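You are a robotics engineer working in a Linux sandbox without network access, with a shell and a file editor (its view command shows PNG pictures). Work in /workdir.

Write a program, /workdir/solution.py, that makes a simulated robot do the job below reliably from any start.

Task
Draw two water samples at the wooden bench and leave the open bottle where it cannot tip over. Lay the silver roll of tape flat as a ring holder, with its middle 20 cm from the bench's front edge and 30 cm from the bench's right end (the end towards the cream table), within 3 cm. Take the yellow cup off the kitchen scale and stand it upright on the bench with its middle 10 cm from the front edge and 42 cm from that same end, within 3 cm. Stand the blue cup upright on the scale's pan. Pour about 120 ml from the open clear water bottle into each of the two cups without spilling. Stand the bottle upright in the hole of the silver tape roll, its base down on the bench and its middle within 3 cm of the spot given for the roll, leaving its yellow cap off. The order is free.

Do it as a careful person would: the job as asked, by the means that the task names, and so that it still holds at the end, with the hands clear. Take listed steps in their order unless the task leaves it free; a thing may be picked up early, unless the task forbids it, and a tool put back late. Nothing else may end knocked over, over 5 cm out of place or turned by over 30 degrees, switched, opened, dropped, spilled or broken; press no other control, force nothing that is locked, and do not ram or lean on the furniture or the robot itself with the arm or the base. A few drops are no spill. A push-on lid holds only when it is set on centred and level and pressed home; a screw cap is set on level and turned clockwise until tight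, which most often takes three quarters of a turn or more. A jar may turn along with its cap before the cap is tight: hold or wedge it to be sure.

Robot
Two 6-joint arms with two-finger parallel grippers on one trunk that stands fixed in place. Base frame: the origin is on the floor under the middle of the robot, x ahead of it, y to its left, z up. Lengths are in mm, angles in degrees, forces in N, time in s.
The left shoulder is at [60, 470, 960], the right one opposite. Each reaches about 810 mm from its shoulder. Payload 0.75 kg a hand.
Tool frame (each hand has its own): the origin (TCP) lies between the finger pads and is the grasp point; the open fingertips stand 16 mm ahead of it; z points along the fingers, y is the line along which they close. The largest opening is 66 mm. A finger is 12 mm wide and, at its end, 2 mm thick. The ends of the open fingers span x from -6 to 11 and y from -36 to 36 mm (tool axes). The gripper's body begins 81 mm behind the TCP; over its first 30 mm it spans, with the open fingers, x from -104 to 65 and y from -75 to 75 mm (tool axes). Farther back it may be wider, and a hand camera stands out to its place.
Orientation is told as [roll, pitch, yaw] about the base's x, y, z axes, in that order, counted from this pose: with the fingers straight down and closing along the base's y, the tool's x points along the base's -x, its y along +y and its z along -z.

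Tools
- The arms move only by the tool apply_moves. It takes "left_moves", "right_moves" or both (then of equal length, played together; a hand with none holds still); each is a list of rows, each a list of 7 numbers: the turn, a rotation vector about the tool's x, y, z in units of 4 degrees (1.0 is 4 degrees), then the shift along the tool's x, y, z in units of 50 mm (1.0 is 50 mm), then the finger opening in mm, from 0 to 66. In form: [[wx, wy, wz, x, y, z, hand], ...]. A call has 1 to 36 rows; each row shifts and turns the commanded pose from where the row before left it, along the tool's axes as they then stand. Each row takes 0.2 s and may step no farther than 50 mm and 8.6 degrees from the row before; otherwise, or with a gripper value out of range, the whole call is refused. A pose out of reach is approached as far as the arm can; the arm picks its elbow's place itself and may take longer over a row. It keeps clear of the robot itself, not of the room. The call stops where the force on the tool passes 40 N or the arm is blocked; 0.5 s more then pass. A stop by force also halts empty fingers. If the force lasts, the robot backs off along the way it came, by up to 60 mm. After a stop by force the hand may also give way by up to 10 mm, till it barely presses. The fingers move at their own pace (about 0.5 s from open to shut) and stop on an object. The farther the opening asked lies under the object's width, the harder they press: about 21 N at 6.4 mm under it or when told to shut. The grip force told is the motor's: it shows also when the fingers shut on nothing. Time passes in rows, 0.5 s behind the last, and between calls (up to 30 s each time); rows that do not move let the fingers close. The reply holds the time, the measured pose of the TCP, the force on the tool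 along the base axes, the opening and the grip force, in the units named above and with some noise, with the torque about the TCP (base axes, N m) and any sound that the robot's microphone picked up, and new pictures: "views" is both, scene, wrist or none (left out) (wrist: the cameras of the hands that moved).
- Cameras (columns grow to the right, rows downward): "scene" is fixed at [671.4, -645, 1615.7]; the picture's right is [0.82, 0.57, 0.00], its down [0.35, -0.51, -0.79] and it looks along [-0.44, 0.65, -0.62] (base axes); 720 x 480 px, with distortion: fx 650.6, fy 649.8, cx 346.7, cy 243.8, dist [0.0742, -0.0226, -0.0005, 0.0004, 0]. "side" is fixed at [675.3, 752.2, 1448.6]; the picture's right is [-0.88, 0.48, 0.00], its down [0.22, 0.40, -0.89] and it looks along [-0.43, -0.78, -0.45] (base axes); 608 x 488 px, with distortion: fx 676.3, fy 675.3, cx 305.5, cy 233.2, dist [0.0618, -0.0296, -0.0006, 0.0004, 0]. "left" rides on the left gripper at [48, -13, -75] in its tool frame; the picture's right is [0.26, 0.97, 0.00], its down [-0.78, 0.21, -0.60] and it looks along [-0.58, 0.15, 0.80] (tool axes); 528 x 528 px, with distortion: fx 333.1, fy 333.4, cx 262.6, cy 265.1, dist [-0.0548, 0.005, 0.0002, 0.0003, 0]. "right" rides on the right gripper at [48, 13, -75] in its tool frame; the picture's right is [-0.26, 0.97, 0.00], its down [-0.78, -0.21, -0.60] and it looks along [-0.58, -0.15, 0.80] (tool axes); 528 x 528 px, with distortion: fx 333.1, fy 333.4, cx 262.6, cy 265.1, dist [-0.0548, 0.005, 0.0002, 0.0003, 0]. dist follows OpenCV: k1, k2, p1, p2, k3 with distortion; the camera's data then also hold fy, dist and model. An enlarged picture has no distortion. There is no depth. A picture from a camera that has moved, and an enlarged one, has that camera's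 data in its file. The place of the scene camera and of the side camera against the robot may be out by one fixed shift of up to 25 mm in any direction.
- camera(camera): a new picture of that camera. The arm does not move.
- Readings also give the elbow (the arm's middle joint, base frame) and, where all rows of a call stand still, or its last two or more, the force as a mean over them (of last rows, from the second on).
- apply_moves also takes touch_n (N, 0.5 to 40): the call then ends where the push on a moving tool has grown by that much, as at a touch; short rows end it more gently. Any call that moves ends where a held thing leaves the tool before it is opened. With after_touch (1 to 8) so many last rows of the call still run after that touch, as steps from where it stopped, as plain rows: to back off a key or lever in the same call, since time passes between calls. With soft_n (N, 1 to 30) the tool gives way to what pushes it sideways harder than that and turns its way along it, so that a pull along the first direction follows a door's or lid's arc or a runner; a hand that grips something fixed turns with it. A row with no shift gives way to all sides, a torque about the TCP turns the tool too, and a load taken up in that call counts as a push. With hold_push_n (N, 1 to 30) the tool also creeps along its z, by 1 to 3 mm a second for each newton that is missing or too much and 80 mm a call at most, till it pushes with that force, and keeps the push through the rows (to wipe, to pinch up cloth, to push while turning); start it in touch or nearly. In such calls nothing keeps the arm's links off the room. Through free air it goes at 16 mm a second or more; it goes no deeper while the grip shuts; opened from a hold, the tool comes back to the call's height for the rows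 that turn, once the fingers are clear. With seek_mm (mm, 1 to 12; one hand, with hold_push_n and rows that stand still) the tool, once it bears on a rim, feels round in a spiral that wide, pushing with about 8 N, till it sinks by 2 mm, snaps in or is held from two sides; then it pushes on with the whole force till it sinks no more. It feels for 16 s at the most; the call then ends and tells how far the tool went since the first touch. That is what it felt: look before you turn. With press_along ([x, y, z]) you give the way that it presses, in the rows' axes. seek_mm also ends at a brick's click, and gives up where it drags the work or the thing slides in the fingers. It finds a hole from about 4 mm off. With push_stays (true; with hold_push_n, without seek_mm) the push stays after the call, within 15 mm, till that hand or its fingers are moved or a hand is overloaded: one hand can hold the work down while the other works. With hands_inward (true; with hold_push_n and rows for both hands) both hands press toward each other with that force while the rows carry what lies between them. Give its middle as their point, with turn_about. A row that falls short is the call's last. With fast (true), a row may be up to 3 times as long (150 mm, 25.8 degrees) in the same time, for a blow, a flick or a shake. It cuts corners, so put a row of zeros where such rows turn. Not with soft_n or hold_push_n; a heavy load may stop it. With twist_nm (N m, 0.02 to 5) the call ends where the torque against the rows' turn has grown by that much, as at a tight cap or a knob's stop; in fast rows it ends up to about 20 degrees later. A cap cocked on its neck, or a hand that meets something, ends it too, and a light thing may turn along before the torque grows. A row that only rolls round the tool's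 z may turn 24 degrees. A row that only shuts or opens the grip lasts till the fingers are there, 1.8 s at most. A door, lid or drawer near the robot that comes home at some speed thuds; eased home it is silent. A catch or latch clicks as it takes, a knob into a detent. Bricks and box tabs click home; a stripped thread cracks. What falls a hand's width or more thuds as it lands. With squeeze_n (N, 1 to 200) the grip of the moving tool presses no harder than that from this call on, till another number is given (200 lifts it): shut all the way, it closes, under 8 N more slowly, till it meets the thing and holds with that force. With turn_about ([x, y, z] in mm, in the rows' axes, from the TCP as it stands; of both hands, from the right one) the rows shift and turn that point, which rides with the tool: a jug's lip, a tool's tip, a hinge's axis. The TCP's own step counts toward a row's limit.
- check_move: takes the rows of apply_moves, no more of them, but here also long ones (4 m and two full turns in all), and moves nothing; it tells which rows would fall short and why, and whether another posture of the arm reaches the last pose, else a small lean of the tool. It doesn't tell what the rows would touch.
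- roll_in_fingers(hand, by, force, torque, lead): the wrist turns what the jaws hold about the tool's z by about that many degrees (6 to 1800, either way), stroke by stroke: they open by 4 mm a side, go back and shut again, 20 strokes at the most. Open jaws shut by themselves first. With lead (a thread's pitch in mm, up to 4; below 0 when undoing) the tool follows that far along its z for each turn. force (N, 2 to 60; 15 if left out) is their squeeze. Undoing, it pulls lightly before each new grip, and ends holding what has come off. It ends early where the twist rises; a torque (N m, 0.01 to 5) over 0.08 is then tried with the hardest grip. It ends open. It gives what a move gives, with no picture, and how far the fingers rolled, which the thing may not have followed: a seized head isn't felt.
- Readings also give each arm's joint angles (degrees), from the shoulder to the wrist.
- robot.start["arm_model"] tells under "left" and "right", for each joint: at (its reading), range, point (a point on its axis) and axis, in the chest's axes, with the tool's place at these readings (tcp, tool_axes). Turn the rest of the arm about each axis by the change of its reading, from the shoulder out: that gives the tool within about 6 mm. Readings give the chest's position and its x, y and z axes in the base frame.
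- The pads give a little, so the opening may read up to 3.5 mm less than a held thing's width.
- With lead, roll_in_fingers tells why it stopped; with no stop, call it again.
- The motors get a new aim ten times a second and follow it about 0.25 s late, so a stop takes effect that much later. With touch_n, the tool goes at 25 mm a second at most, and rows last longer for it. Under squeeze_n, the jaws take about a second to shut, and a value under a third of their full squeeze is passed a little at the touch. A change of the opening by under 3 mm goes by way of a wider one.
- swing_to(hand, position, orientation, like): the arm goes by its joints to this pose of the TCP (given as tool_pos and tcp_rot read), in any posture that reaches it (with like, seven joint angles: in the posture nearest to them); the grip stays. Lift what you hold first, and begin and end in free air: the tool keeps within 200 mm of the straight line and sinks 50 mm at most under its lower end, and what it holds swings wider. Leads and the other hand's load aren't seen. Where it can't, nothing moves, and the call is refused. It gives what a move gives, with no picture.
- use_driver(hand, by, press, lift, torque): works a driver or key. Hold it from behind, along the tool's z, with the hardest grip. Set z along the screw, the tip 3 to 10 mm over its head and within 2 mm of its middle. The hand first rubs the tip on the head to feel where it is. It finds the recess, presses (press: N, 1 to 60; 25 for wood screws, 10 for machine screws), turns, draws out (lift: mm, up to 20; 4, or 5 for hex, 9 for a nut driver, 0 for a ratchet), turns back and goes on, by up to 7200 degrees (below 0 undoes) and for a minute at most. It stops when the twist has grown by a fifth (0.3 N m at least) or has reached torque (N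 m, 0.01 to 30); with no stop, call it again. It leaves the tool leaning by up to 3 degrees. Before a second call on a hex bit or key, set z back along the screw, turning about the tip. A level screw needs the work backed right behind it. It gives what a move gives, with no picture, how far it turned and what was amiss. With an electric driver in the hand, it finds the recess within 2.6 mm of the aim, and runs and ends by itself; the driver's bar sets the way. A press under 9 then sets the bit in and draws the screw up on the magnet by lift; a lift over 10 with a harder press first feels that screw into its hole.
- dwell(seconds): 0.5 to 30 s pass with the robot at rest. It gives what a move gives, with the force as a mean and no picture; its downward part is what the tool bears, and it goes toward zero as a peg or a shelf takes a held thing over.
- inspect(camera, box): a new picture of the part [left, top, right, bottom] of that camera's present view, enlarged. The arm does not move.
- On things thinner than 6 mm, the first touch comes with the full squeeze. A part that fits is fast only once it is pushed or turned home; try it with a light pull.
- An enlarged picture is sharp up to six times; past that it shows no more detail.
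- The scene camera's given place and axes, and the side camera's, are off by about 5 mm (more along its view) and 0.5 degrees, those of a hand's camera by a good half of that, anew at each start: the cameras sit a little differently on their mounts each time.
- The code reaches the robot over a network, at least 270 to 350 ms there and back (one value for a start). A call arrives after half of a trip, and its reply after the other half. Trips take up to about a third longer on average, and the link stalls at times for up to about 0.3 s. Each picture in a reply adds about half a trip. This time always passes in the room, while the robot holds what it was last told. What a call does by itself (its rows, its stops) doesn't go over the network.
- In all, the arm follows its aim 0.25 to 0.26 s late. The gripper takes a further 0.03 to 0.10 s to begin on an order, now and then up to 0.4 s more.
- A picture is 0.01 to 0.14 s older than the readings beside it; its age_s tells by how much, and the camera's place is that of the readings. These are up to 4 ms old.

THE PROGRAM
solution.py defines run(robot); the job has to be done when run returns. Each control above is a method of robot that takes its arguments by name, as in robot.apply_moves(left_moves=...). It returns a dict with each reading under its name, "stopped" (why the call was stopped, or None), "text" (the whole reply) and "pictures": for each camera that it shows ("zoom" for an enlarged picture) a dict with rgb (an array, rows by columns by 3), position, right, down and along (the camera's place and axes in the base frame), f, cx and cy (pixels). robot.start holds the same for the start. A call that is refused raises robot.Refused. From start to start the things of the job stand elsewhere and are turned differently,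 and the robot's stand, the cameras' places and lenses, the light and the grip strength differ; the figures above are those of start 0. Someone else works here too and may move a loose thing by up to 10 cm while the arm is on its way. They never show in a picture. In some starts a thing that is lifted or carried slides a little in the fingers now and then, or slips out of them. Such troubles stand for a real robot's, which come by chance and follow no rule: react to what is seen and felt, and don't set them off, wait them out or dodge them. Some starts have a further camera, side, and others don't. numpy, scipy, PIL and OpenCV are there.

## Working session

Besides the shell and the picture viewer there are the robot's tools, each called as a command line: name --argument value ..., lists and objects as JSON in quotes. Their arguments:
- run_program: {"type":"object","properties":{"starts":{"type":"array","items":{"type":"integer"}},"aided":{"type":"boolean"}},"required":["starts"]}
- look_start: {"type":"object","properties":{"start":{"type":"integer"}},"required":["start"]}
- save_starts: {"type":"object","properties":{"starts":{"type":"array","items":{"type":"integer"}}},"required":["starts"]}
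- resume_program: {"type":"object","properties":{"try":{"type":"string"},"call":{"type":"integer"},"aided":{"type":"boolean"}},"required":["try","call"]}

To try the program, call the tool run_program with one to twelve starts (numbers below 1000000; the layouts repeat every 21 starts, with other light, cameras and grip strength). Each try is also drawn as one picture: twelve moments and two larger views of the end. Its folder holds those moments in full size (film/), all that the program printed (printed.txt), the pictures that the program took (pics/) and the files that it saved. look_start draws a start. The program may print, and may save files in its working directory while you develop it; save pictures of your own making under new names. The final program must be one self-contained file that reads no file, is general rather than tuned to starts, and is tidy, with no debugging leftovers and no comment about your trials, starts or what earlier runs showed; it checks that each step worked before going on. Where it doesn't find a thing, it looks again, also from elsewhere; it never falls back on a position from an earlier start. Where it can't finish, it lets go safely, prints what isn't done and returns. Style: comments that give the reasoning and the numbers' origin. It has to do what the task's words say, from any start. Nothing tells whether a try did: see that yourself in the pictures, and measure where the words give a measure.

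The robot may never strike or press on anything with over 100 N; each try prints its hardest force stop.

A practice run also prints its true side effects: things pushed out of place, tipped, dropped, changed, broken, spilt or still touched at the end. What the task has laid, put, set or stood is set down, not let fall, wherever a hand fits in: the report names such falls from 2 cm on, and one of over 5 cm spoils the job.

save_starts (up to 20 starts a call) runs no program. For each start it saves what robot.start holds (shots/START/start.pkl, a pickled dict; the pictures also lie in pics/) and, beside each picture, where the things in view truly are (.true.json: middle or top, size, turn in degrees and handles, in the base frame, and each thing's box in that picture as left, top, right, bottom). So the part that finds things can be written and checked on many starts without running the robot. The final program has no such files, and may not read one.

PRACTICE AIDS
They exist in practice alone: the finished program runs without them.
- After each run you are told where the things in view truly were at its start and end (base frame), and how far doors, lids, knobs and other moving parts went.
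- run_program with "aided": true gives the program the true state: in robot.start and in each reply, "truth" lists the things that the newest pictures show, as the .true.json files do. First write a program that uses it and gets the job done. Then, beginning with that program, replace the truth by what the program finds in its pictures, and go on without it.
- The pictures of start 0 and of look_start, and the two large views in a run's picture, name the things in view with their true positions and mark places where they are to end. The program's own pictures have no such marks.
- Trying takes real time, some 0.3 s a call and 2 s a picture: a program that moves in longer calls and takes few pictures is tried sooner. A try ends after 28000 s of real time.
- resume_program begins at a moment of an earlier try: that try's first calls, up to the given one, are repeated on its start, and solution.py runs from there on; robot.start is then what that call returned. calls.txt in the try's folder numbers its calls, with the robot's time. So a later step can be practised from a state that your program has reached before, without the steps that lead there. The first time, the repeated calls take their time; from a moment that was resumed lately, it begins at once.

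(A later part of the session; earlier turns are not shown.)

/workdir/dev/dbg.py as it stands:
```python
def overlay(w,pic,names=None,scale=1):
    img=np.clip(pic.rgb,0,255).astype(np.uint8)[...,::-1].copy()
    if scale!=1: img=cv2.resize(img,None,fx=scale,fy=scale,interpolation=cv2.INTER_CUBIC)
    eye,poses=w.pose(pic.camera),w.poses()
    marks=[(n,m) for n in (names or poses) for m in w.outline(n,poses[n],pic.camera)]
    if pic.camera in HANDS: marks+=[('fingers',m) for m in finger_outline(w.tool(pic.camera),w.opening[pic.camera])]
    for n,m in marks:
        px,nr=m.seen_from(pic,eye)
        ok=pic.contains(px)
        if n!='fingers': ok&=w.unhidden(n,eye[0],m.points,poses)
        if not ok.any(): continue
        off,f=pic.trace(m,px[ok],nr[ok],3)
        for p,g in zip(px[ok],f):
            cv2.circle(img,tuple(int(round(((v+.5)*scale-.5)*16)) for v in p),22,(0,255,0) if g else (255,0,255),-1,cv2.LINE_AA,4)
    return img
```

```bash
cd /workdir/dev; cat mock.py; cat mk.sh; cat build.py; cat short.sh; cat tail.py | head -150
```

```text
#!/usr/bin/env python3
import warnings; warnings.simplefilter("ignore")
"""mock.py FIRST LAST [SEED]: the job's planning on a perfect kinematic robot; SEED moves a thing by up to 100 mm first"""
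import sys,pickle,json,time,build,traceback
exec(build.source()); exec('def truth'+open('t_init.py').read().split('def truth')[1].split("if __name__")[0])
np.set_printoptions(precision=0,suppress=True,linewidth=200)
import os; STOP=float(os.environ.get("STOP",0)); SAG[:]=0;FRICTION[:]=0;DRAG[:]=0
class Bot:
    class Refused(Exception): pass
    def __init__(s,st):
        s.start=st; s.lk={h:Linkage(st,h) for h in HANDS}; s.p={h:read_pose(st,h) for h in HANDS}; s.q={h:np.array(st[h+'_joint angles'])[Linkage.JOINTS] for h in HANDS}; s.o={h:66 for h in HANDS}; s.t=0; s.n=0; s.worst={}
    def reply(s):
        r={'stopped':None,'text':'','time_s':s.t}; s.n+=1
        for h in HANDS:
            r[h+'_joint angles']=np.insert(s.q[h],2,0); r[h+'_tool_pos']=s.p[h][0]; r[h+'_opening']=s.o[h]
            r[h+'_tcp_rot']=Rotation.from_matrix(s.p[h][1]@FINGERS_DOWN).as_euler('xyz',degrees=True)
        return r
    def apply_moves(s,**k):
        (h,rows),=[(n[:-6],v) for n,v in k.items() if n.endswith('_moves')]; assert 1<=len(rows)<=36; way=[]
        stop=RNG.random()<STOP
        if stop: rows=rows[:RNG.integers(1,len(rows)+1)]; OUT.append('!'+h[0]+'.'+'.'.join(f.name[:7] for f in traceback.extract_stack() if f.name not in('g','<module>','work','<lambda>','apply_moves','order','send','follow','bring','put','pour','holster','grasp','move'))[:30])
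        for row in rows:
            assert norm(np.array(row[:3]))*4<=8.6 and norm(np.array(row[3:6]))<=1
            p,R=s.p[h]; s.p[h]=p+R@np.array(row[3:6])*50,R@turn(np.array(row[:3])*4); s.q[h]=s.lk[h].inverse(s.p[h],s.q[h][3]); s.t+=.2; way.append(s.p[h]); s.wrist=min(getattr(s,'wrist',99),abs(s.q[h][4]) if h in J.engaged else 99)
            s.o[h]=max(row[6],{'bottle':59.5,'tape':19}.get(J.engaged.get(h),3))
        eng=J.engaged.get(h); c=J.arms[h].clearance(way[::2]+way[-1:],touching=[eng]+(['tape'] if eng=='bottle' and norm((J.place_of('bottle')-J.place_of('tape'))[:2])<5 else []),opening=s.o[h])
        if eng in J.world.holder and min(w[0][2] for w in way)-J.arms[h].pose()[0][2]+J.place_of(eng)[2]-J.world.on_support(J.place_of(eng))[2]<12: c=99
        if c<5: s.worst[STEP]=min(s.worst.get(STEP,99),round(c))
        return dict(s.reply(),stopped='force' if stop else None)
    def swing_to(s,hand,position,orientation,like):
        s.p[hand]=np.array(position),Rotation.from_euler('xyz',orientation,degrees=True).as_matrix()@FINGERS_DOWN; s.q[hand]=s.lk[hand].inverse(s.p[hand],like[4]); s.t+=4; OUT.append('S'+hand[0]); return s.reply()
    def dwell(s,seconds): s.t+=seconds; return s.reply()
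import types
Eyes.take=lambda s,c,*a,**k:[types.SimpleNamespace(camera=x) for x in c]
Eyes.study=lambda s,*a,**k:list(s.world.poses())
World.fit=lambda s,*a,**k:(list(s.poses()),[])
World.let_slide=lambda *a:True
World.picture=lambda s,c,d:None
def seek(j,*a):
    for n in WANTED:
        if not j.world.knows(n): j.world.put(n,(T[n].astype(float),np.eye(3)),np.zeros(6))
Job.seek=seek; Eyes.learn_mount=lambda *a:None
World.realign=lambda *a,**k:True
def weigh(j):
    j.most=max(getattr(j,'most',77.5),lean(j.world.pose('bottle')[1])); return int(45+20*(j.most-77.5))
Job.weigh=weigh
def tag(cls,name,after=None):
    f=getattr(cls,name)
    def g(s,*a,**k):
        global STEP
        if not after: STEP=name+(':'+a[0] if a else ''); OUT.append('|'+(a[0] if name=='put' else name))
        r=f(s,*a,**k)
        if after: after(s,r,*a)
        return r
    setattr(cls,name,g)
for n in('put','pour','holster','withdraw'): tag(Job,n)
tag(Job,'choose_pinch',lambda j,r,n,g:OUT.append(f'{j.arm_for[n].hand[0]}{r[0]},{r[1]},{r[2]:.0f}'))
tag(Job,'carry',lambda j,r,n,*a:OUT.append('y{:.0f}e{:.0f}w{:.0f}'.format(heading(j.arm_for[n].pose()[1][:,1])-90,*j.world.joints[j.arm_for[n].hand][[2,4]])))
tag(Job,'reach_round_bottle',lambda j,r:OUT.append('B{:.0f},{:.0f},{:.0f}'.format(heading(j.arms['right'].pose()[1][:,2])-j.arms['right'].bearing(j.place_of('bottle')),(j.arms['right'].pose()[0]-j.place_of('bottle'))[2],j.arms['right'].clearance(way_through(j.bottle_way(heading(j.arms['right'].pose()[1][:,2]),(j.arms['right'].pose()[0]-j.place_of('bottle'))[2])),touching=['bottle']))))
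tag(Job,'plan_pinch',lambda j,r,*a:OUT.append(f'({r[0]:.0f})'))
tag(Arm,'swing',lambda a,r,*p:OUT.append('S'+a.hand[0]))
tag(Job,'watch',lambda j,r,*a:OUT.append(f'W{len(j.lookouts)}'))
if os.environ.get('VERB'):
    for n in('move','sweep'): tag(Arm,n,lambda a,r,*p:a.hand[0] in os.environ['VERB'] and OUT.append(f"\n{a.hand[0]} {a.pose()[0]} y{heading(a.pose()[1][:,1])-90:.0f} d{-math.degrees(math.asin(a.pose()[1][2,2])):.0f} {a.world.joints[a.hand]} {traceback.extract_stack()[-3].name} {a.robot.worst}"))
_print=print; print=lambda *a:OUT.append(a[0]) if 'holds' not in a[0] and 'Done' not in a[0] and 'force' not in a[0] else None
for s in range(int(sys.argv[1]),int(sys.argv[2])):
    st=pickle.load(open(f'/workdir/shots/{s%21}/start.pkl','rb')); T=truth(s); OUT=[]; STEP=''; t0=time.time(); moved=''
    if os.environ.get('CORNER'):
        d=np.r_[np.array(os.environ['CORNER'].split(','),float)-T['bench'][:2],0]; T={n:p+d for n,p in T.items()}
    if len(sys.argv)>3:
        rng=np.random.default_rng(int(sys.argv[3])*1000+s)
        while True:
            n=rng.choice(os.environ.get('WHAT','tape,bottle,blue').split(',')); p=T[n]+rng.uniform(50,100)*level(rng.uniform(0,360))
            if all(norm((p-T[o])[:2])>widest(n)+widest(o)+8 for o in LOOSE if o!=n) and p[0]>T['bench'][0]+widest(n) and (abs(p-T['scale'])[:2]>np.add(SCALE_HALF,widest(n))).any(): break
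        T[n]=p; moved=f'{n}{(p-T["bench"])[:2]}'
    RNG=np.random.default_rng(s); bot=Bot(st); J=Job(bot)
    try: J.work()
    except Trouble as e: OUT.append('TROUBLE '+str(e)+' '+'>'.join(f.name for f in traceback.extract_tb(e.__traceback__) if f.name!='g')+str(J.world.joints))
    except Exception: OUT.append(traceback.format_exc()[-500:])
    _print(s,T['bench'][:2],moved,' '.join(OUT),bot.worst,f'wr{getattr(bot,"wrist",99):.0f} {bot.t:.0f}s {bot.n}c cpu{time.time()-t0:.0f}',flush=True)
#!/bin/bash
# mk.sh A B SEED : mock on two cores, short output
m=$(( ($1+$2)/2 )); python3 mock.py $1 $m $3 > /tmp/m0.txt & python3 mock.py $m $2 $3 > /tmp/m1.txt; wait
cat /tmp/m0.txt /tmp/m1.txt | sed -E 's/ y-?[0-9]+e[0-9]+w-?[0-9]+//g; s/ W[1-9][0-9]*//g; s/ cpu[0-9]+//' | cut -c1-300
#!/usr/bin/env python3
"""build.py [final | RUN UPTO]: writes ../solution.py"""
import sys,glob,os
os.chdir('/workdir/dev')
def source(): return ''.join(open(f).read().rstrip('\n')+'\n\n\n' for f in sorted(glob.glob('p[0-9]*_*.py'))).rstrip('\n')+'\n'
def dev(conf=''): return source()+open('tail.py').read().replace('#DBG',open('dbg.py').read()).replace('#DEVCONF',conf)
if __name__=='__main__':
    a=sys.argv[1:]
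    if a==['final']: s=source()
    elif a==['noside']: s=dev('DEV.update(noside=True)')
    elif a[:1]==['force']: s=dev('DEV.update(noside=True)' if a[2:] else '')+open(a[1]).read()
    elif len(a)==2: s=dev(f"DEV.update(replay='/workdir/runs/{a[0]}/calls.pkl',upto={a[1]})")
    else: s=dev()
    compile(s,'solution.py','exec'); open('../solution.py','w').write(s); print(len(s.splitlines()),'lines')
cat /tmp/m0.txt /tmp/m1.txt | sed -E 's/ S[rl]//g; s/ W[1-9][0-9]*//g; s/ cpu[0-9]+//; s/\|holster y[0-9]+e[0-9]+//g; s/ y-?[0-9]+e[0-9]+w-?[0-9]+//g; s/\[ *[0-9]+\. -[0-9]+\.\]//; s/<module>>work><lambda>>//' | cut -c1-${1:-230}


# ======================= development only =======================
import pickle, time, sys, os, traceback
np.set_printoptions(precision=1, suppress=True, linewidth=200)
DEV = dict(replay=None, upto=0, draw=True)
#DEVCONF
def _pack(r):
    r = dict(r)
    r['pictures'] = {c: dict(d, rgb=cv2.imencode('.png', d['rgb'])[1].tobytes()) for c, d in (r.get('pictures') or {}).items()}
    return r
def _unpack(r):
    r = dict(r)
    r['pictures'] = {c: dict(d, rgb=cv2.imdecode(np.frombuffer(d['rgb'], np.uint8), 1)) for c, d in r['pictures'].items()}
    return r
def load_log(path):
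    out = []
    with open(path, 'rb') as f:
        while True:
            try: out.append(pickle.load(f))
            except EOFError: return out
class EndOfLog(BaseException): pass
class Rec:
    def __init__(self, robot, replay=None, upto=0, out='.'):
        self.real, self.n, self.out, self.t = robot, 0, out, 0
        self.old = load_log(replay)[:upto + 1] if replay else []
        self.Refused = robot.Refused if robot else type('Refused', (Exception,), {})
        self.start = _unpack(self.old[0][2]) if self.old else robot.start
        if DEV.get('noside'): self.start = dict(self.start, pictures={c: d for c, d in self.start['pictures'].items() if c != 'side'})
        self.file = open(out + '/calls.pkl', 'wb') if robot else None
        self.save('start', {}, self.start)
        self.txt = open(out + '/log.txt', 'w')
    def save(self, name, kw, r):
        if self.file: pickle.dump((name, kw, _pack(r) if isinstance(r, dict) else r), self.file); self.file.flush()
    def __getattr__(self, name):
        def call(**kw):
            if self.n + 1 < len(self.old):
                self.n += 1
                oname, okw, r = self.old[self.n]
                if oname != name or okw.get('camera') != kw.get('camera'):
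                    say('REPLAY DIVERGES', oname, name); raise EndOfLog
                if isinstance(r, str): self.save(name, kw, r); raise self.Refused(r)
                r = _unpack(r)
            elif self.real is None: raise EndOfLog
            else:
                try: r = getattr(self.real, name)(**kw)
                except self.Refused as e:
                    self.n += 1; self.save(name, kw, str(e)); say('REFUSED', name, e); raise
                self.n += 1
            self.save(name, kw, r)
            self.t = r.get('time_s', self.t)
            for h in HANDS:
                if h + '_ft_force' in r: FORCE[h] = norm(np.array(r[h + '_ft_force']))
            if r.get('stopped'): say('STOPPED', r['stopped'])
            if r.get('sound') or 'icrophone' in r.get('text', '') or 'ound' in r.get('text', ''):
                say('TEXT', [l for l in r['text'].splitlines() if 'ound' in l or 'icrophone' in l])
            return r
        return call
REC = None; FORCE = {}
def say(*a): print(f'{REC.n:3d} {REC.t:5.0f}s', *a, file=REC.txt, flush=True)
def brief(v):
    if isinstance(v, Arm): return v.hand
    if isinstance(v, Picture): return v.camera
    if isinstance(v, tuple) and len(v) == 2 and isinstance(v[1], np.ndarray) and v[1].shape == (3, 3):
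        z = v[1][:, 2]; return f'{np.round(v[0])}y{heading(z):.0f}d{-math.degrees(math.asin(np.clip(z[2],-1,1))):.0f}'
    if isinstance(v, (list, tuple)): return '[' + ','.join(map(brief, v[:6])) + ']'
    if isinstance(v, (float, np.floating)): return f'{v:.2f}'
    return str(v)
def spy(cls, name, after=None, before=False):
    f = getattr(cls, name, None)
    if f is None: return
    def g(self, *a, **k):
        if before: say('>>', name, *map(brief, a))
        r = f(self, *a, **k)
        if after: after(self, r, *a, **k)
        return r
    setattr(cls, name, g)
#DBG
def _fit(w, r, pictures, names=None, *a):
    held = ' '.join(f'{n}@{w.local(n)[0]} foot{w.pose(n)[0]} lean{lean(w.pose(n)[1]):.1f}' for n in w.holder if n in r[0])
    one = f'{names[0]}={w.pose(names[0])[0]}' if names and len(names) == 1 and names[0] != 'fingers' else ''
    say('  fit', brief(pictures), 'seen', ','.join(r[0]), *(['MISSED', r[1]] if r[1] else []), one, held)
    if DEV['draw']:
        os.makedirs(REC.out + '/ov', exist_ok=True)
        for p in pictures: cv2.imwrite(f'{REC.out}/ov/{p.n:03d}_{p.camera}.jpg', overlay(w, p), [1, 85])
def _err(a, pose):
    p, R = a.pose(); return f'err{(p - pose[0]) @ R} {norm(turn_between(R, pose[1])):.1f}deg q{a.world.joints[a.hand].round().astype(int)} F{FORCE.get(a.hand, 0):.0f}'
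spy(World, 'picture', lambda w, r, *a: setattr(r, 'n', REC.n))
spy(World, 'fit', _fit)
TALLIES = []
spy(World, 'solve', lambda w, r, *a: TALLIES.append(r[2]))
def _tal(t): return ','.join(f'{n[:2]}{a:.0f}/{b:.0f}' for n, (a, b) in t.items() if b)
_realign = World.realign
def realign(w, hand, pictures, names, witnesses):
    TALLIES.clear(); s0 = w.state; p0 = w.tool(hand)[0]
    r = _realign(w, hand, pictures, names, witnesses)
    say('  check', hand, brief(pictures), ' -> '.join(map(_tal, TALLIES)), '' if r else 'BAD', '' if norm(w.tool(hand)[0] - p0) < 0.01 else f'REALIGNED {w.tool(hand)[0] - p0}')
    return r
World.realign = realign
_slide = World.let_slide
def let_slide(w, name, picture):
    TALLIES.clear(); r = _slide(w, name, picture)
    say('  seat', name, ' '.join(f'{t[name][0]:.0f}' for t in TALLIES), f'of {TALLIES[0][name][1]:.0f}', '' if r else 'UNSEATED'); return r
World.let_slide = let_slide
spy(World, 'search', lambda w, r, name, *a, **k: say('  search', name, brief(r[0]), brief(r[1][0])))
spy(Arm, 'move', lambda a, r, *p, **k: say('  move', a.hand, brief(p[-1]), _err(a, p[-1])))
spy(Arm, 'roll', lambda a, r, by, sp: say('  roll', round(by,2), 'q', a.world.joints[a.hand], a.pose()[0]))
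spy(Arm, 'swing', lambda a, r, p, *n: say('  swing', a.hand, brief(p), _err(a, p)))
spy(Arm, 'grip', lambda a, r, o: say('  grip', a.hand, o, '->', a.world.opening[a.hand]))
for _n in ('put', 'straddle', 'reach_round_bottle', 'pour', 'lower', 'release', 'holster', 'recover', 'withdraw', 'let_go'): spy(Job, _n, before=True)
for _n in ('plan_pinch', 'choose_pinch', 'plan_pour', 'best_yaw', 'route', 'weigh'): spy(Job, _n, (lambda n: lambda j, r, *a, **k: say(' ', n, '->', brief(r)))(_n))
spy(Mishap, '__init__', lambda m, r, h, words: say('MISHAP', h, words))
spy(Job, '__init__', lambda j, r, *a: globals().update(JOB=j))
_run = run
def run(robot, out='.'):
    global REC
    REC = Rec(robot, DEV['replay'], DEV['upto'], out)
    t0 = time.process_time()
    try: _run(REC)
    except EndOfLog: pass
    except Exception:
        say(traceback.format_exc()); print(traceback.format_exc()[-600:])
    w = JOB.world
    say('END cpu', round(time.process_time() - t0), *(f'{n}{p[0]}' for n, p in w.poses().items()))
    for h in HANDS: say(h, 'mount', w.block(h), 'off', w.block((h, 'offsets')), 'give', w.block((h, 'give')), 'base', w.block((h, 'base')))
```

```bash
cd /workdir; ls runs | tail -15; cat runs/030_start506/printed.txt; tail -70 runs/030_start506/calls.txt | cut -c1-220; cat runs/030_start500/printed.txt
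```

```text
029_start456
029_start459
029_start465
030_start500
030_start501
030_start502
030_start503
030_start504
030_start505
030_start506
030_start507
030_start508
030_start509
030_start510
030_start511
Going back a step: the roll is not where it was.
The yellow cup holds 128 ml.
Stopped: the left arm can't reach where it has to go.
Stopped: the left arm can't reach where it has to go.
Stopped: there is no free way for what the hand holds.
Stopped: the left arm can't reach where it has to go.
The left hand still holds the yellow cup.
Going back a step: stopped in row 4 (left hand): the force on the tool passed its limit at 40 N (the readings are from after the stop); the commanded pose is now the measured one.
Going back a step: stopped in row 4 (left hand): the force on the tool passed its limit at 40 N (the readings are from after the stop); the commanded pose is now the measured one.
Stopped: the left arm can't reach where it has to go.
Stopped: the left arm can't reach where it has to go.
Stopped: there is no free way for what the hand holds.
Stopped: stopped in row 4 (left hand): the force on the tool passed its limit at 40 N (the readings are from after the stop); the commanded pose is now the measured one.
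The left hand still holds the yellow cup.
Not done: stand the yellow cup at its spot; stand the blue cup on the scale; fill the blue cup; take the hands clear.
130 217.7 s camera
131 218.1 s camera
132 221.6 s apply_moves
133 223.6 s apply_moves
134 225.4 s apply_moves
135 229.9 s apply_moves
136 230.2 s inspect
137 230.7 s inspect
138 231.1 s camera
139 234.2 s apply_moves
140 234.6 s inspect
141 235.1 s inspect
142 235.6 s camera
143 238.3 s apply_moves
144 240.0 s apply_moves
145 241.6 s apply_moves
146 244.2 s apply_moves
147 245.8 s apply_moves
148 247.4 s apply_moves
149 249.1 s apply_moves
150 251.1 s apply_moves
151 253.3 s apply_moves
152 253.7 s inspect
153 254.1 s inspect
154 254.6 s camera
155 260.9 s apply_moves
156 261.2 s inspect
157 261.7 s inspect
158 262.2 s camera
159 265.1 s apply_moves
160 267.3 s apply_moves
161 270.2 s apply_moves
162 270.4 s inspect
163 270.9 s inspect
164 271.4 s camera
165 275.6 s apply_moves
166 278.4 s apply_moves
167 279.9 s swing_to
168 286.1 s apply_moves
169 287.8 s apply_moves
170 288.1 s inspect
171 288.6 s inspect
172 289.2 s inspect
173 289.6 s inspect
174 291.4 s apply_moves
175 291.7 s inspect
176 292.2 s inspect
177 292.7 s camera
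178 296.9 s apply_moves
179 297.2 s inspect
180 297.8 s inspect
181 298.3 s camera
182 300.6 s apply_moves
183 302.1 s apply_moves
184 303.2 s swing_to
185 305.1 s apply_moves
186 305.4 s inspect
187 305.9 s inspect
188 306.4 s camera
189 308.9 s apply_moves
190 309.3 s inspect
191 309.8 s inspect
192 310.3 s camera
193 312.7 s apply_moves
194 313.7 s swing_to
195 315.3 s apply_moves
196 316.3 s swing_to
197 317.9 s apply_moves
198 318.3 s inspect
199 318.8 s inspect
The yellow cup holds 117 ml.
Stopped: there is no room to move the blue cup.
Stopped: there is no room to move the blue cup.
Not done: stand the blue cup on the scale; fill the blue cup.
```

```bash
cd /workdir/dev; python3 build.py
```

```text
2207 lines
```

run_program --starts '[500,506]'

```text
start 500: the program ran to its end; ended at 309 s after 175 calls; force stops 1, the hardest at 40 N; side effects: none; picture: runs/031_start500/film.png
truly, at the start (base frame, mm): duct tape middle [383.0, -208.0, 924.0], turned -79.0 degrees; side bench top top [623.0, 250.0, 900.0], turned -90.0 degrees; plastic cup middle [498.0, 70.0, 968.0], turned -90.0 degrees; plastic cup middle [335.0, 28.0, 950.0], turned -90.0 degrees; kitchen scale pan top [518.0, 70.0, 918.0], turned -90.0 degrees; full water bottle middle [495.0, -76.0, 1006.0], turned 42.0 degrees; force gauge power button middle [363.0, 391.0, 942.0], slid to -0.0 (shut 0.0, open 2.0); force gauge zero button middle [367.0, 341.0, 942.0], slid to -0.0 (shut 0.0, open 2.0); force gauge anvil middle [456.0, 373.0, 961.0], slid to -0.0 (shut 0.0, open 12.0); force gauge middle [420.0, 370.0, 924.0], turned -86.0 degrees; microfibre cloth middle [441.0, 699.0, 903.0]; rechargeable cell middle [421.0, 195.0, 905.0], turned -86.0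 degrees; lid middle [350.0, 150.0, 906.0], turned -90.0 degrees; rechargeable cell middle [466.0, 195.0, 905.0], turned -97.0 degrees; bolt middle [590.0, 310.0, 909.0], turned -80.0 degrees; sponge middle [670.0, 409.0, 916.0]
truly, at the end (base frame, mm): duct tape middle [502.0, -199.0, 924.0], turned -79.0 degrees; side bench top top [623.0, 250.0, 900.0], turned -90.0 degrees; plastic cup middle [403.0, -83.0, 950.0], turned -88.0 degrees; plastic cup middle [335.0, 28.0, 950.0], turned -90.0 degrees; kitchen scale pan top [518.0, 70.0, 918.0], turned -90.0 degrees; full water bottle middle [501.0, -200.0, 1006.0], turned 17.0 degrees; kitchen scale tare button middle [414.0, 15.0, 919.0], slid to -0.0 (shut 0.0, open 2.0); kitchen scale middle [500.0, 70.0, 909.0], turned -90.0 degrees; lid middle [350.0, 150.0, 906.0], turned -90.0 degrees; rechargeable cell middle [421.0, 195.0, 905.0], turned -86.0 degrees; rechargeable cell middle [466.0, 195.0, 905.0], turned -97.0 degrees; cell charger front contact spring middle [692.0, 112.0, 932.0], slid to -0.0 (shut 0.0, open 5.0); cell charger middle [732.0, 90.0, 920.0], turned -90.0 degrees; nut middle [590.0, 245.0, 904.0], turned -30.0 degrees; nut middle [635.0, 225.0, 904.0], turned 70.0 degrees; force gauge zero button middle [367.0, 341.0, 942.0], slid to -0.0 (shut 0.0, open 2.0)
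truly, parts that move: force gauge power button slides from 0 (shut) to 2 (open) mm: -0 at the start, -0 to -0 on the way, -0 at the end; force gauge zero button slides from 0 (shut) to 2 (open) mm: -0 at the start, -0 to -0 on the way, -0 at the end; force gauge anvil slides from 0 (shut) to 12 (open) mm: -0 at the start, -0 to -0 on the way, -0 at the end; kitchen scale tare button slides from 0 (shut) to 2 (open) mm: -0 at the start, -0 to -0 on the way, -0 at the end; spray bottle trigger turns from 0 (shut) to 20 (open) degrees: -0 at the start, -0 to -0 on the way, -0 at the end; cell charger front contact spring slides from 0 (shut) to 5 (open) mm: -0 at the start, -0 to -0 on the way, -0 at the end; cell charger back contact spring slides from 0 (shut) to 5 (open) mm: -0 at the start, -0 to -0 on the way, -0 at the end
The yellow cup holds 118 ml.
Going back a step: stopped in row 6 (left hand): the force on the tool passed its limit at 40 N (the readings are from after the stop); the commanded pose is now the measured one.
Stopped: the left arm can't reach where it has to go.
Stopped: the left arm can't reach where it has to go.
Stopped: there is no free way for what the hand holds.
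Stopped: the left arm can't reach where it has to go.
Stopped: the left arm can't reach where it has to go.
Stopped: the left arm can't reach where it has to go.
Not done: stand the blue cup on the scale; fill the blue cup; take the hands clear.

start 506: the program ran to its end; ended at 494 s after 301 calls; force stops 0; side effects: none; picture: runs/031_start506/film.png
truly, at the start (base frame, mm): duct tape middle [371.0, -276.0, 924.0], turned -105.0 degrees; side bench top top [573.0, 200.0, 900.0], turned -90.0 degrees; plastic cup middle [448.0, 20.0, 968.0], turned -90.0 degrees; plastic cup middle [290.0, -10.0, 950.0], turned -90.0 degrees; kitchen scale pan top [468.0, 20.0, 918.0], turned -90.0 degrees; full water bottle middle [515.0, -131.0, 1006.0], turned 85.0 degrees; force gauge power button middle [313.0, 341.0, 942.0], slid to -0.0 (shut 0.0, open 2.0); force gauge anvil middle [406.0, 323.0, 961.0], slid to -0.0 (shut 0.0, open 12.0); force gauge zero button middle [317.0, 291.0, 942.0], slid to -0.0 (shut 0.0, open 2.0); force gauge middle [370.0, 320.0, 924.0], turned -86.0 degrees; microfibre cloth middle [391.0, 649.0, 903.0]; bolt middle [540.0, 260.0, 909.0], turned -80.0 degrees; sponge middle [620.0, 359.0, 916.0]; rechargeable cell middle [371.0, 145.0, 905.0], turned -86.0 degrees; rechargeable cell middle [416.0, 145.0, 905.0], turned -97.0 degrees; bolt middle [585.0, 240.0, 909.0], turned 20.0 degrees
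truly, at the end (base frame, mm): duct tape middle [451.0, -249.0, 924.0], turned -106.0 degrees; side bench top top [573.0, 200.0, 900.0], turned -90.0 degrees; plastic cup middle [351.0, -133.0, 950.0], turned -101.0 degrees; plastic cup middle [470.0, 19.0, 968.0], turned -59.0 degrees; kitchen scale pan top [468.0, 20.0, 918.0], turned -90.0 degrees; full water bottle middle [449.0, -251.0, 1006.0], turned 95.0 degrees; force gauge power button middle [313.0, 341.0, 942.0], slid to -0.0 (shut 0.0, open 2.0); force gauge anvil middle [406.0, 323.0, 961.0], slid to -0.0 (shut 0.0, open 12.0); force gauge zero button middle [317.0, 291.0, 942.0], slid to -0.0 (shut 0.0, open 2.0); force gauge middle [370.0, 320.0, 924.0], turned -86.0 degrees; bolt middle [540.0, 260.0, 909.0], turned -80.0 degrees; sponge middle [620.0, 359.0, 916.0]; rechargeable cell middle [371.0, 145.0, 905.0], turned -86.0 degrees; rechargeable cell middle [416.0, 145.0, 905.0], turned -97.0 degrees; bolt middle [585.0, 240.0, 909.0], turned 20.0 degrees
truly, parts that move: force gauge power button slides from 0 (shut) to 2 (open) mm: -0 at the start, -0 to -0 on the way, -0 at the end; force gauge anvil slides from 0 (shut) to 12 (open) mm: -0 at the start, -0 to -0 on the way, -0 at the end; force gauge zero button slides from 0 (shut) to 2 (open) mm: -0 at the start, -0 to -0 on the way, -0 at the end; kitchen scale tare button slides from 0 (shut) to 2 (open) mm: -0 at the start, -0 to -0 on the way, -0 at the end; right side bench drawer slides from 0 (shut) to 415 (open) mm: 0 at the start, 0 to 0 on the way, 0 at the end; cell charger back contact spring slides from 0 (shut) to 5 (open) mm: -0 at the start, -0 to -0 on the way, -0 at the end; spray bottle trigger turns from 0 (shut) to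 20 (open) degrees: -0 at the start, -0 to -0 on the way, -0 at the end; cell charger front contact spring slides from 0 (shut) to 5 (open) mm: -0 at the start, -0 to -0 on the way, -0 at the end
Going back a step: the bottle has slipped.
The yellow cup holds 117 ml.
The blue cup holds 118 ml.
The job is done.
```

```bash
cd /workdir/runs; grep -n ">> put yellow" 031_start500/log.txt; sed -n '/>> put yellow/,$p' 031_start500/log.txt | grep -v "  check\| search" | cut -c1-230
```

```text
170:124   221s >> put yellow [bench,[100.00,420.00]]
212:151   266s >> put yellow [bench,[60,300]]
124   221s >> put yellow [bench,[100.00,420.00]]
124   221s >> straddle yellow [395.5 -75.4 900. ]
124   221s   plan_pinch -> [14.50,1,58,-42.61]
124   221s >> release left
124   221s   choose_pinch -> [1,58,-42.61]
125   226s   move left [ 502.  115. 1095.]y-50d58 err[-2.2 -1.6 -2.9] 0.6deg q[38 22 59  6 65 -5] F25
128   226s   fit [left,scene,side] seen tape,blue,bottle,scale  
128   226s   fit [left,scene,side] seen yellow yellow=[492.9  73.2 918. ] 
129   230s   move left [ 520.   96. 1052.]y-50d58 err[-3.4 -2.5 -2.9] 1.0deg q[38 27 59  7 60 -6] F8
132   230s   fit [left,scene,side] seen tape,blue,bottle,scale  
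132   230s   fit [left,scene,side] seen yellow yellow=[493.1  72.8 918. ] 
133   234s   grip left 36.0 -> 36.1
134   236s   move left [ 520.   95. 1052.]y-50d58 err[1.8 3.7 1.4] 0.6deg q[38 27 59  6 60 -6] F23
135   238s   move left [ 520.   95. 1052.]y-50d58 err[-1.3 -0.9 -1.1] 0.3deg q[38 27 58  7 61 -5] F10
136   240s   move left [ 520.   95. 1010.]y-50d58 err[-5.6 -0.6 -6.4] 1.0deg q[38 27 66  8 52 -7] F25
137   242s   move left [ 520.   95. 1010.]y-50d58 err[-0.   1.5  0. ] 0.4deg q[38 27 67  7 52 -7] F7
138   244s   move left [ 520.   95. 1010.]y-50d58 err[1.4 1.2 0.9] 0.4deg q[38 27 67  7 52 -7] F23
139   246s   grip left 0 -> 5.5
139   246s   best_yaw -> -50.33
140   248s   move left [ 520.   96. 1025.]y-50d58 err[-1.4  0.7  0.2] 0.3deg q[38 27 64  7 55 -6] F11
143   248s   seat yellow 29 30 29 13 12 27 33 32 28 of 29 
143   248s   fit [left,scene,side] seen tape,yellow,blue,bottle,scale  yellow@[ 51.7 -28.1  77.6] foot[496.9  70.9 935.1] lean1.6
143   248s   route -> [[ 522.   95. 1026.]y-49d58,[ 473.   19. 1026.]y-52d58,[ 423.  -57. 1026.]y-54d58,[ 423.  -57. 1008.]y-54d58]
144   256s   move left [ 423.  -57. 1008.]y-54d58 err[-1.6 -0.4 -1.8] 0.5deg q[57 39 47 -2 60  6] F37
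147   256s   seat yellow 26 18 32 32 13 16 26 34 11 of 38 
147   256s   fit [left,scene,side] seen tape,yellow,blue,bottle,scale  yellow@[ 40.7 -25.8  91.8] foot[409.5 -86.7 911.9] lean8.8
148   261s   move left [ 423.  -54. 1014.]y-61d66 err[-0.9 -0.2 -1. ] 0.7deg q[56 53 16  2 84  5] F18
148   261s >> lower yellow [396.4 -75.  900. ]
149   263s   move left [ 423.  -54. 1001.]y-61d66 err[-3.  -1.  -2.8] 0.2deg q[56 50 24  2 79  5] F36
150   265s STOPPED stopped in row 6 (left hand): the force on the tool passed its limit at 40 N (the readings are from after the stop); the commanded pose is now the measured one
150   265s MISHAP left stopped in row 6 (left hand): the force on the tool passed its limit at 40 N (the readings are from after the stop); the commanded pose is now the measured one
151   266s >> recover left
151   266s >> let_go
151   266s >> recover left
151   266s >> put yellow [bench,[60,300]]
151   266s   best_yaw -> -65.94
151   266s >> lower yellow [399.3 -78.7 900. ]
152   268s   move left [ 426.  -58. 1001.]y-61d66 err[1.6 0.8 0.1] 0.3deg q[55 52 22  2 80  5] F14
153   270s   move left [426. -58. 996.]y-61d66 err[-3.1 -1.  -9.2] 0.5deg q[56 51 23  2 79  5] F19
154   272s   move left [425. -57. 996.]y-61d66 err[-2.7 -0.6 -2.1] 0.8deg q[56 49 29  2 75  5] F36
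154   272s >> release left
155   274s   grip left 36.0 -> 35.8
155   274s >> release right
156   276s   grip right 66.0 -> 65.9
157   278s   move right [ 458. -221. 1004.]y31d2 err[-10.5  -2.6   1.2] 1.6deg q[ 32   5 137   4 -51  -4] F16
158   281s   move right [ 407. -252. 1029.]y31d2 err[-7.7 -2.5 -0.1] 1.8deg q[ 32  -8 148   5 -49  -4] F16
161   281s   fit [right,scene,side] seen tape,yellow,blue,scale,bench  
161   281s   fit [right,scene,side] seen bottle bottle=[ 498.5 -197.4  900. ] 
162   287s   move right [ 408. -254. 1235.]y30d-19 err[-4.8 -3.9 -2.3] 0.7deg q[ 32 -24 131   6 -36  -6] F11
165   298s   swing right [ 300. -470. 1161.]y-180d90 err[-0.3 -0.9  0.5] 0.5deg q[ -1 -19  91   1 109  -2] F16
166   300s   move right [ 300. -470. 1158.]y-180d90 err[-0.3  1.  -1.1] 0.5deg q[ -1 -19  91   2 109  -3] F14
168   300s   fit [scene,side] seen tape,yellow,blue,bottle,scale,bench  
170   300s >> put blue [scale,[18.00,0.00]]
170   300s >> straddle blue [513.8  72.6 918. ]
170   300s   plan_pinch -> [15.00,1,58,-58.46]
170   300s >> release left
171   304s   grip left 36.0 -> 35.8
171   304s >> let_go
171   304s >> release left
172   306s   grip left 36.0 -> 35.8
172   306s >> release right
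173   308s   move right [ 300. -470. 1158.]y-180d90 err[-1.1  0.8  1.9] 0.3deg q[ -1 -19  92   1 108  -3] F14
175   308s   fit [scene,side] seen tape,yellow,blue,bottle,scale,bench  
175   308s END cpu 22 tape[ 498.8 -196.7  900. ] yellow[398.9 -81.  900. ] blue[330.8  28.9 900. ] bottle[ 498.5 -197.2  900. ] scale[495.8  72.4 900. ] bench[ 299.1 -495.5  900. ]
175   308s left mount [ 0.6 -2.  -1.3 -0.2  0.  -0. ] off [-0.9 -0.3  0.2  0.9  2.5 -0.3] give [ 0.   0.1 -0.1 -0.  -0.3  0. ] base [ 0.9 -0.2  0.5 -0.   0.1  0. ]
175   308s right mount [ 0.1 -1.4 -1.5 -0.1  0.6 -0. ] off [ 0.9  0.  -0.  -1.2  0.2  2.3] give [ 0.  -0.2  0.3  0.2  0.5 -0. ] base [ 0.   0.4  1.4 -0.  -0.   0. ]
```

```bash
cd /workdir/runs; sed -n '/>> put yellow/,/>> pour blue/p' 031_start506/log.txt | grep -v "  check\| search\|  fit" | cut -c1-200; tail -3 031_start506/log.txt
```

```text
162   265s >> put yellow [bench,[100.00,420.00]]
162   265s >> straddle yellow [ 349.4 -134.2  900. ]
162   265s   plan_pinch -> [13.50,1,42,-49.62]
162   265s >> release left
162   265s   choose_pinch -> [1,42,-49.62]
163   269s   move left [ 457.   61. 1086.]y-54d42 err[-2.4 -1.2 -1.4] 0.4deg q[ 41  12  81  15  41 -12] F20
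167   274s   move left [ 480.   31. 1052.]y-54d42 err[-3.7 -1.2 -2.4] 0.8deg q[ 42  20  76  16  38 -11] F20
171   278s   grip left 36.0 -> 36.3
172   280s   move left [ 480.   30. 1052.]y-54d42 err[-0.9 -0.5 -0.9] 0.3deg q[ 42  20  76  16  39 -12] F6
173   283s   move left [ 480.   30. 1010.]y-54d42 err[-0.8  0.8 -1.7] 0.4deg q[ 42  22  82  18  32 -15] F7
174   285s   grip left 0 -> 8.0
174   285s   best_yaw -> -64.35
175   287s   move left [ 481.   32. 1028.]y-54d42 err[ 0.2  2.8 -0.3] 1.2deg q[ 42  21  80  16  35 -14] F11
176   288s   move left [ 481.   32. 1028.]y-54d42 err[-1.6  0.6 -1.1] 0.4deg q[ 42  21  79  17  35 -13] F10
179   288s   seat yellow 23 20 23 5 7 21 25 22 5 of 23 
179   288s   route -> [[ 483.   32. 1030.]y-53d42,[ 432.  -47. 1030.]y-59d42,[ 381. -126. 1030.]y-66d42,[ 381. -126. 1010.]y-66d42]
180   296s   move left [ 381. -126. 1010.]y-66d42 err[-2.1 -0.4 -1.5] 0.5deg q[59 36 57 10 41 -8] F6
183   296s   seat yellow 25 6 25 6 7 23 25 25 6 of 25 
184   300s   move left [ 380. -126. 1010.]y-65d43 err[ 0.5  1.3 -0. ] 0.7deg q[59 37 56  8 43 -7] F28
184   300s >> lower yellow [ 350.2 -133.7  900. ]
185   302s   move left [ 380. -126.  997.]y-65d43 err[-0.6 -0.8 -0.3] 0.3deg q[59 37 58  9 40 -7] F7
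186   304s   move left [ 380. -126.  992.]y-65d43 err[-3.1 -0.2  0.5] 1.1deg q[59 37 59  9 38 -8] F21
187   306s   move left [ 381. -128.  992.]y-65d42 err[-1.4  0.3 -1.6] 0.3deg q[59 37 59  9 37 -8] F11
187   306s >> release left
188   308s   grip left 36.0 -> 35.9
189   311s   move left [ 381. -126. 1034.]y-65d42 err[-0.6  2.8 -1.2] 0.8deg q[59 36 52  8 46 -6] F10
190   313s   move left [ 362.  -85. 1054.]y-65d42 err[-2.6 -0.8 -0.9] 0.8deg q[59 25 68  9 42 -8] F27
193   313s >> put blue [scale,[18.00,0.00]]
193   313s >> straddle blue [470.   13.4 918. ]
193   313s   plan_pinch -> [15.00,1,58,-64.46]
193   313s >> release left
193   313s   choose_pinch -> [1,58,-64.46]
194   318s   move left [ 317.   21. 1077.]y-72d58 err[ 1.1 -2.  -1. ] 0.4deg q[ 55  10  80  12  62 -10] F15
198   323s   move left [ 325.   -3. 1034.]y-72d58 err[-2.6  0.1 -3.4] 1.0deg q[56 15 80 11 56 -9] F17
202   327s   grip left 36.0 -> 35.8
203   329s   move left [ 325.   -3. 1034.]y-72d58 err[ 1.   0.6 -0.2] 0.3deg q[ 56  15  80  12  56 -10] F4
204   332s   move left [325.  -3. 992.]y-72d58 err[-1.4  0.5 -0.6] 0.3deg q[ 56  17  86  13  48 -11] F7
205   334s   grip left 0 -> 4.9
205   334s   best_yaw -> -40.10
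206   336s   move left [ 327.   -4. 1009.]y-71d58 err[0.5 1.3 0.5] 0.1deg q[ 56  16  84  12  51 -11] F10
209   336s   seat blue 27 16 33 33 10 23 34 35 25 of 30 
209   336s   route -> [[ 328.   -4. 1034.]y-71d57,[ 410.   18. 1034.]y-60d59,[ 492.   39. 1034.]y-48d60,[ 492.   39. 1034.]y-48d60]
210   344s   move left [ 492.   39. 1034.]y-48d60 err[-1.6 -1.1 -4.2] 0.4deg q[42 32 53  5 67  4] F29
213   344s   seat blue 32 32 31 15 10 32 32 33 32 of 36 
214   347s   move left [ 492.   39. 1034.]y-48d60 err[-0.7 -0.3  0.4] 0.2deg q[42 32 53  5 67  4] F27
214   347s >> lower blue [469.8  13.5 918. ]
215   349s   move left [ 492.   39. 1021.]y-48d60 err[-2.4  0.3 -2.2] 0.1deg q[42 32 55  5 65  4] F31
216   352s   move left [ 492.   39. 1016.]y-48d60 err[-0.6  0.5 -1.9] 0.3deg q[42 32 57  5 64  3] F30
217   353s   move left [ 492.   40. 1016.]y-48d60 err[-1.  -0.6 -1.6] 0.4deg q[42 31 57  6 63  3] F29
217   353s >> release left
218   356s   grip left 36.0 -> 35.8
219   358s   move left [ 492.   40. 1052.]y-48d60 err[-2.5  0.2 -5.1] 1.0deg q[42 32 49  4 70  4] F30
220   360s   move left [ 465.   66. 1085.]y-48d60 err[-1.9 -0.7 -2.8] 0.6deg q[42 23 58  5 71  3] F26
223   360s >> pour blue
301   492s END cpu 39 tape[ 448.  -255.9  900. ] yellow[ 350.3 -137.1  900. ] blue[470.4  12.8 918. ] bottle[ 446.6 -257.6  900. ] scale[451.6  13.6 900. ] bench[ 244.1 -552.4  900. ]
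301   492s left mount [ 3.5  1.7  2.   0.1  0.1 -0.1] off [ 1.6  0.5 -0.4 -2.7 -2.2  0.8] give [ 0.   0.1 -0.1  0.  -0.1  0. ] base [-1.6 -1.4 -0.3  0.1 -0.2 -0. ]
301   492s right mount [ 0.6 -1.6 -1.1  0.1  0.3 -0.1] off [ 0.2  0.2 -0.2 -2.9  2.1 -4.3] give [ 0.  -0.1  0.1  0.2  1.1 -0. ] base [ 1.9  1.5  1.1 -0.1 -0.   0. ]
```

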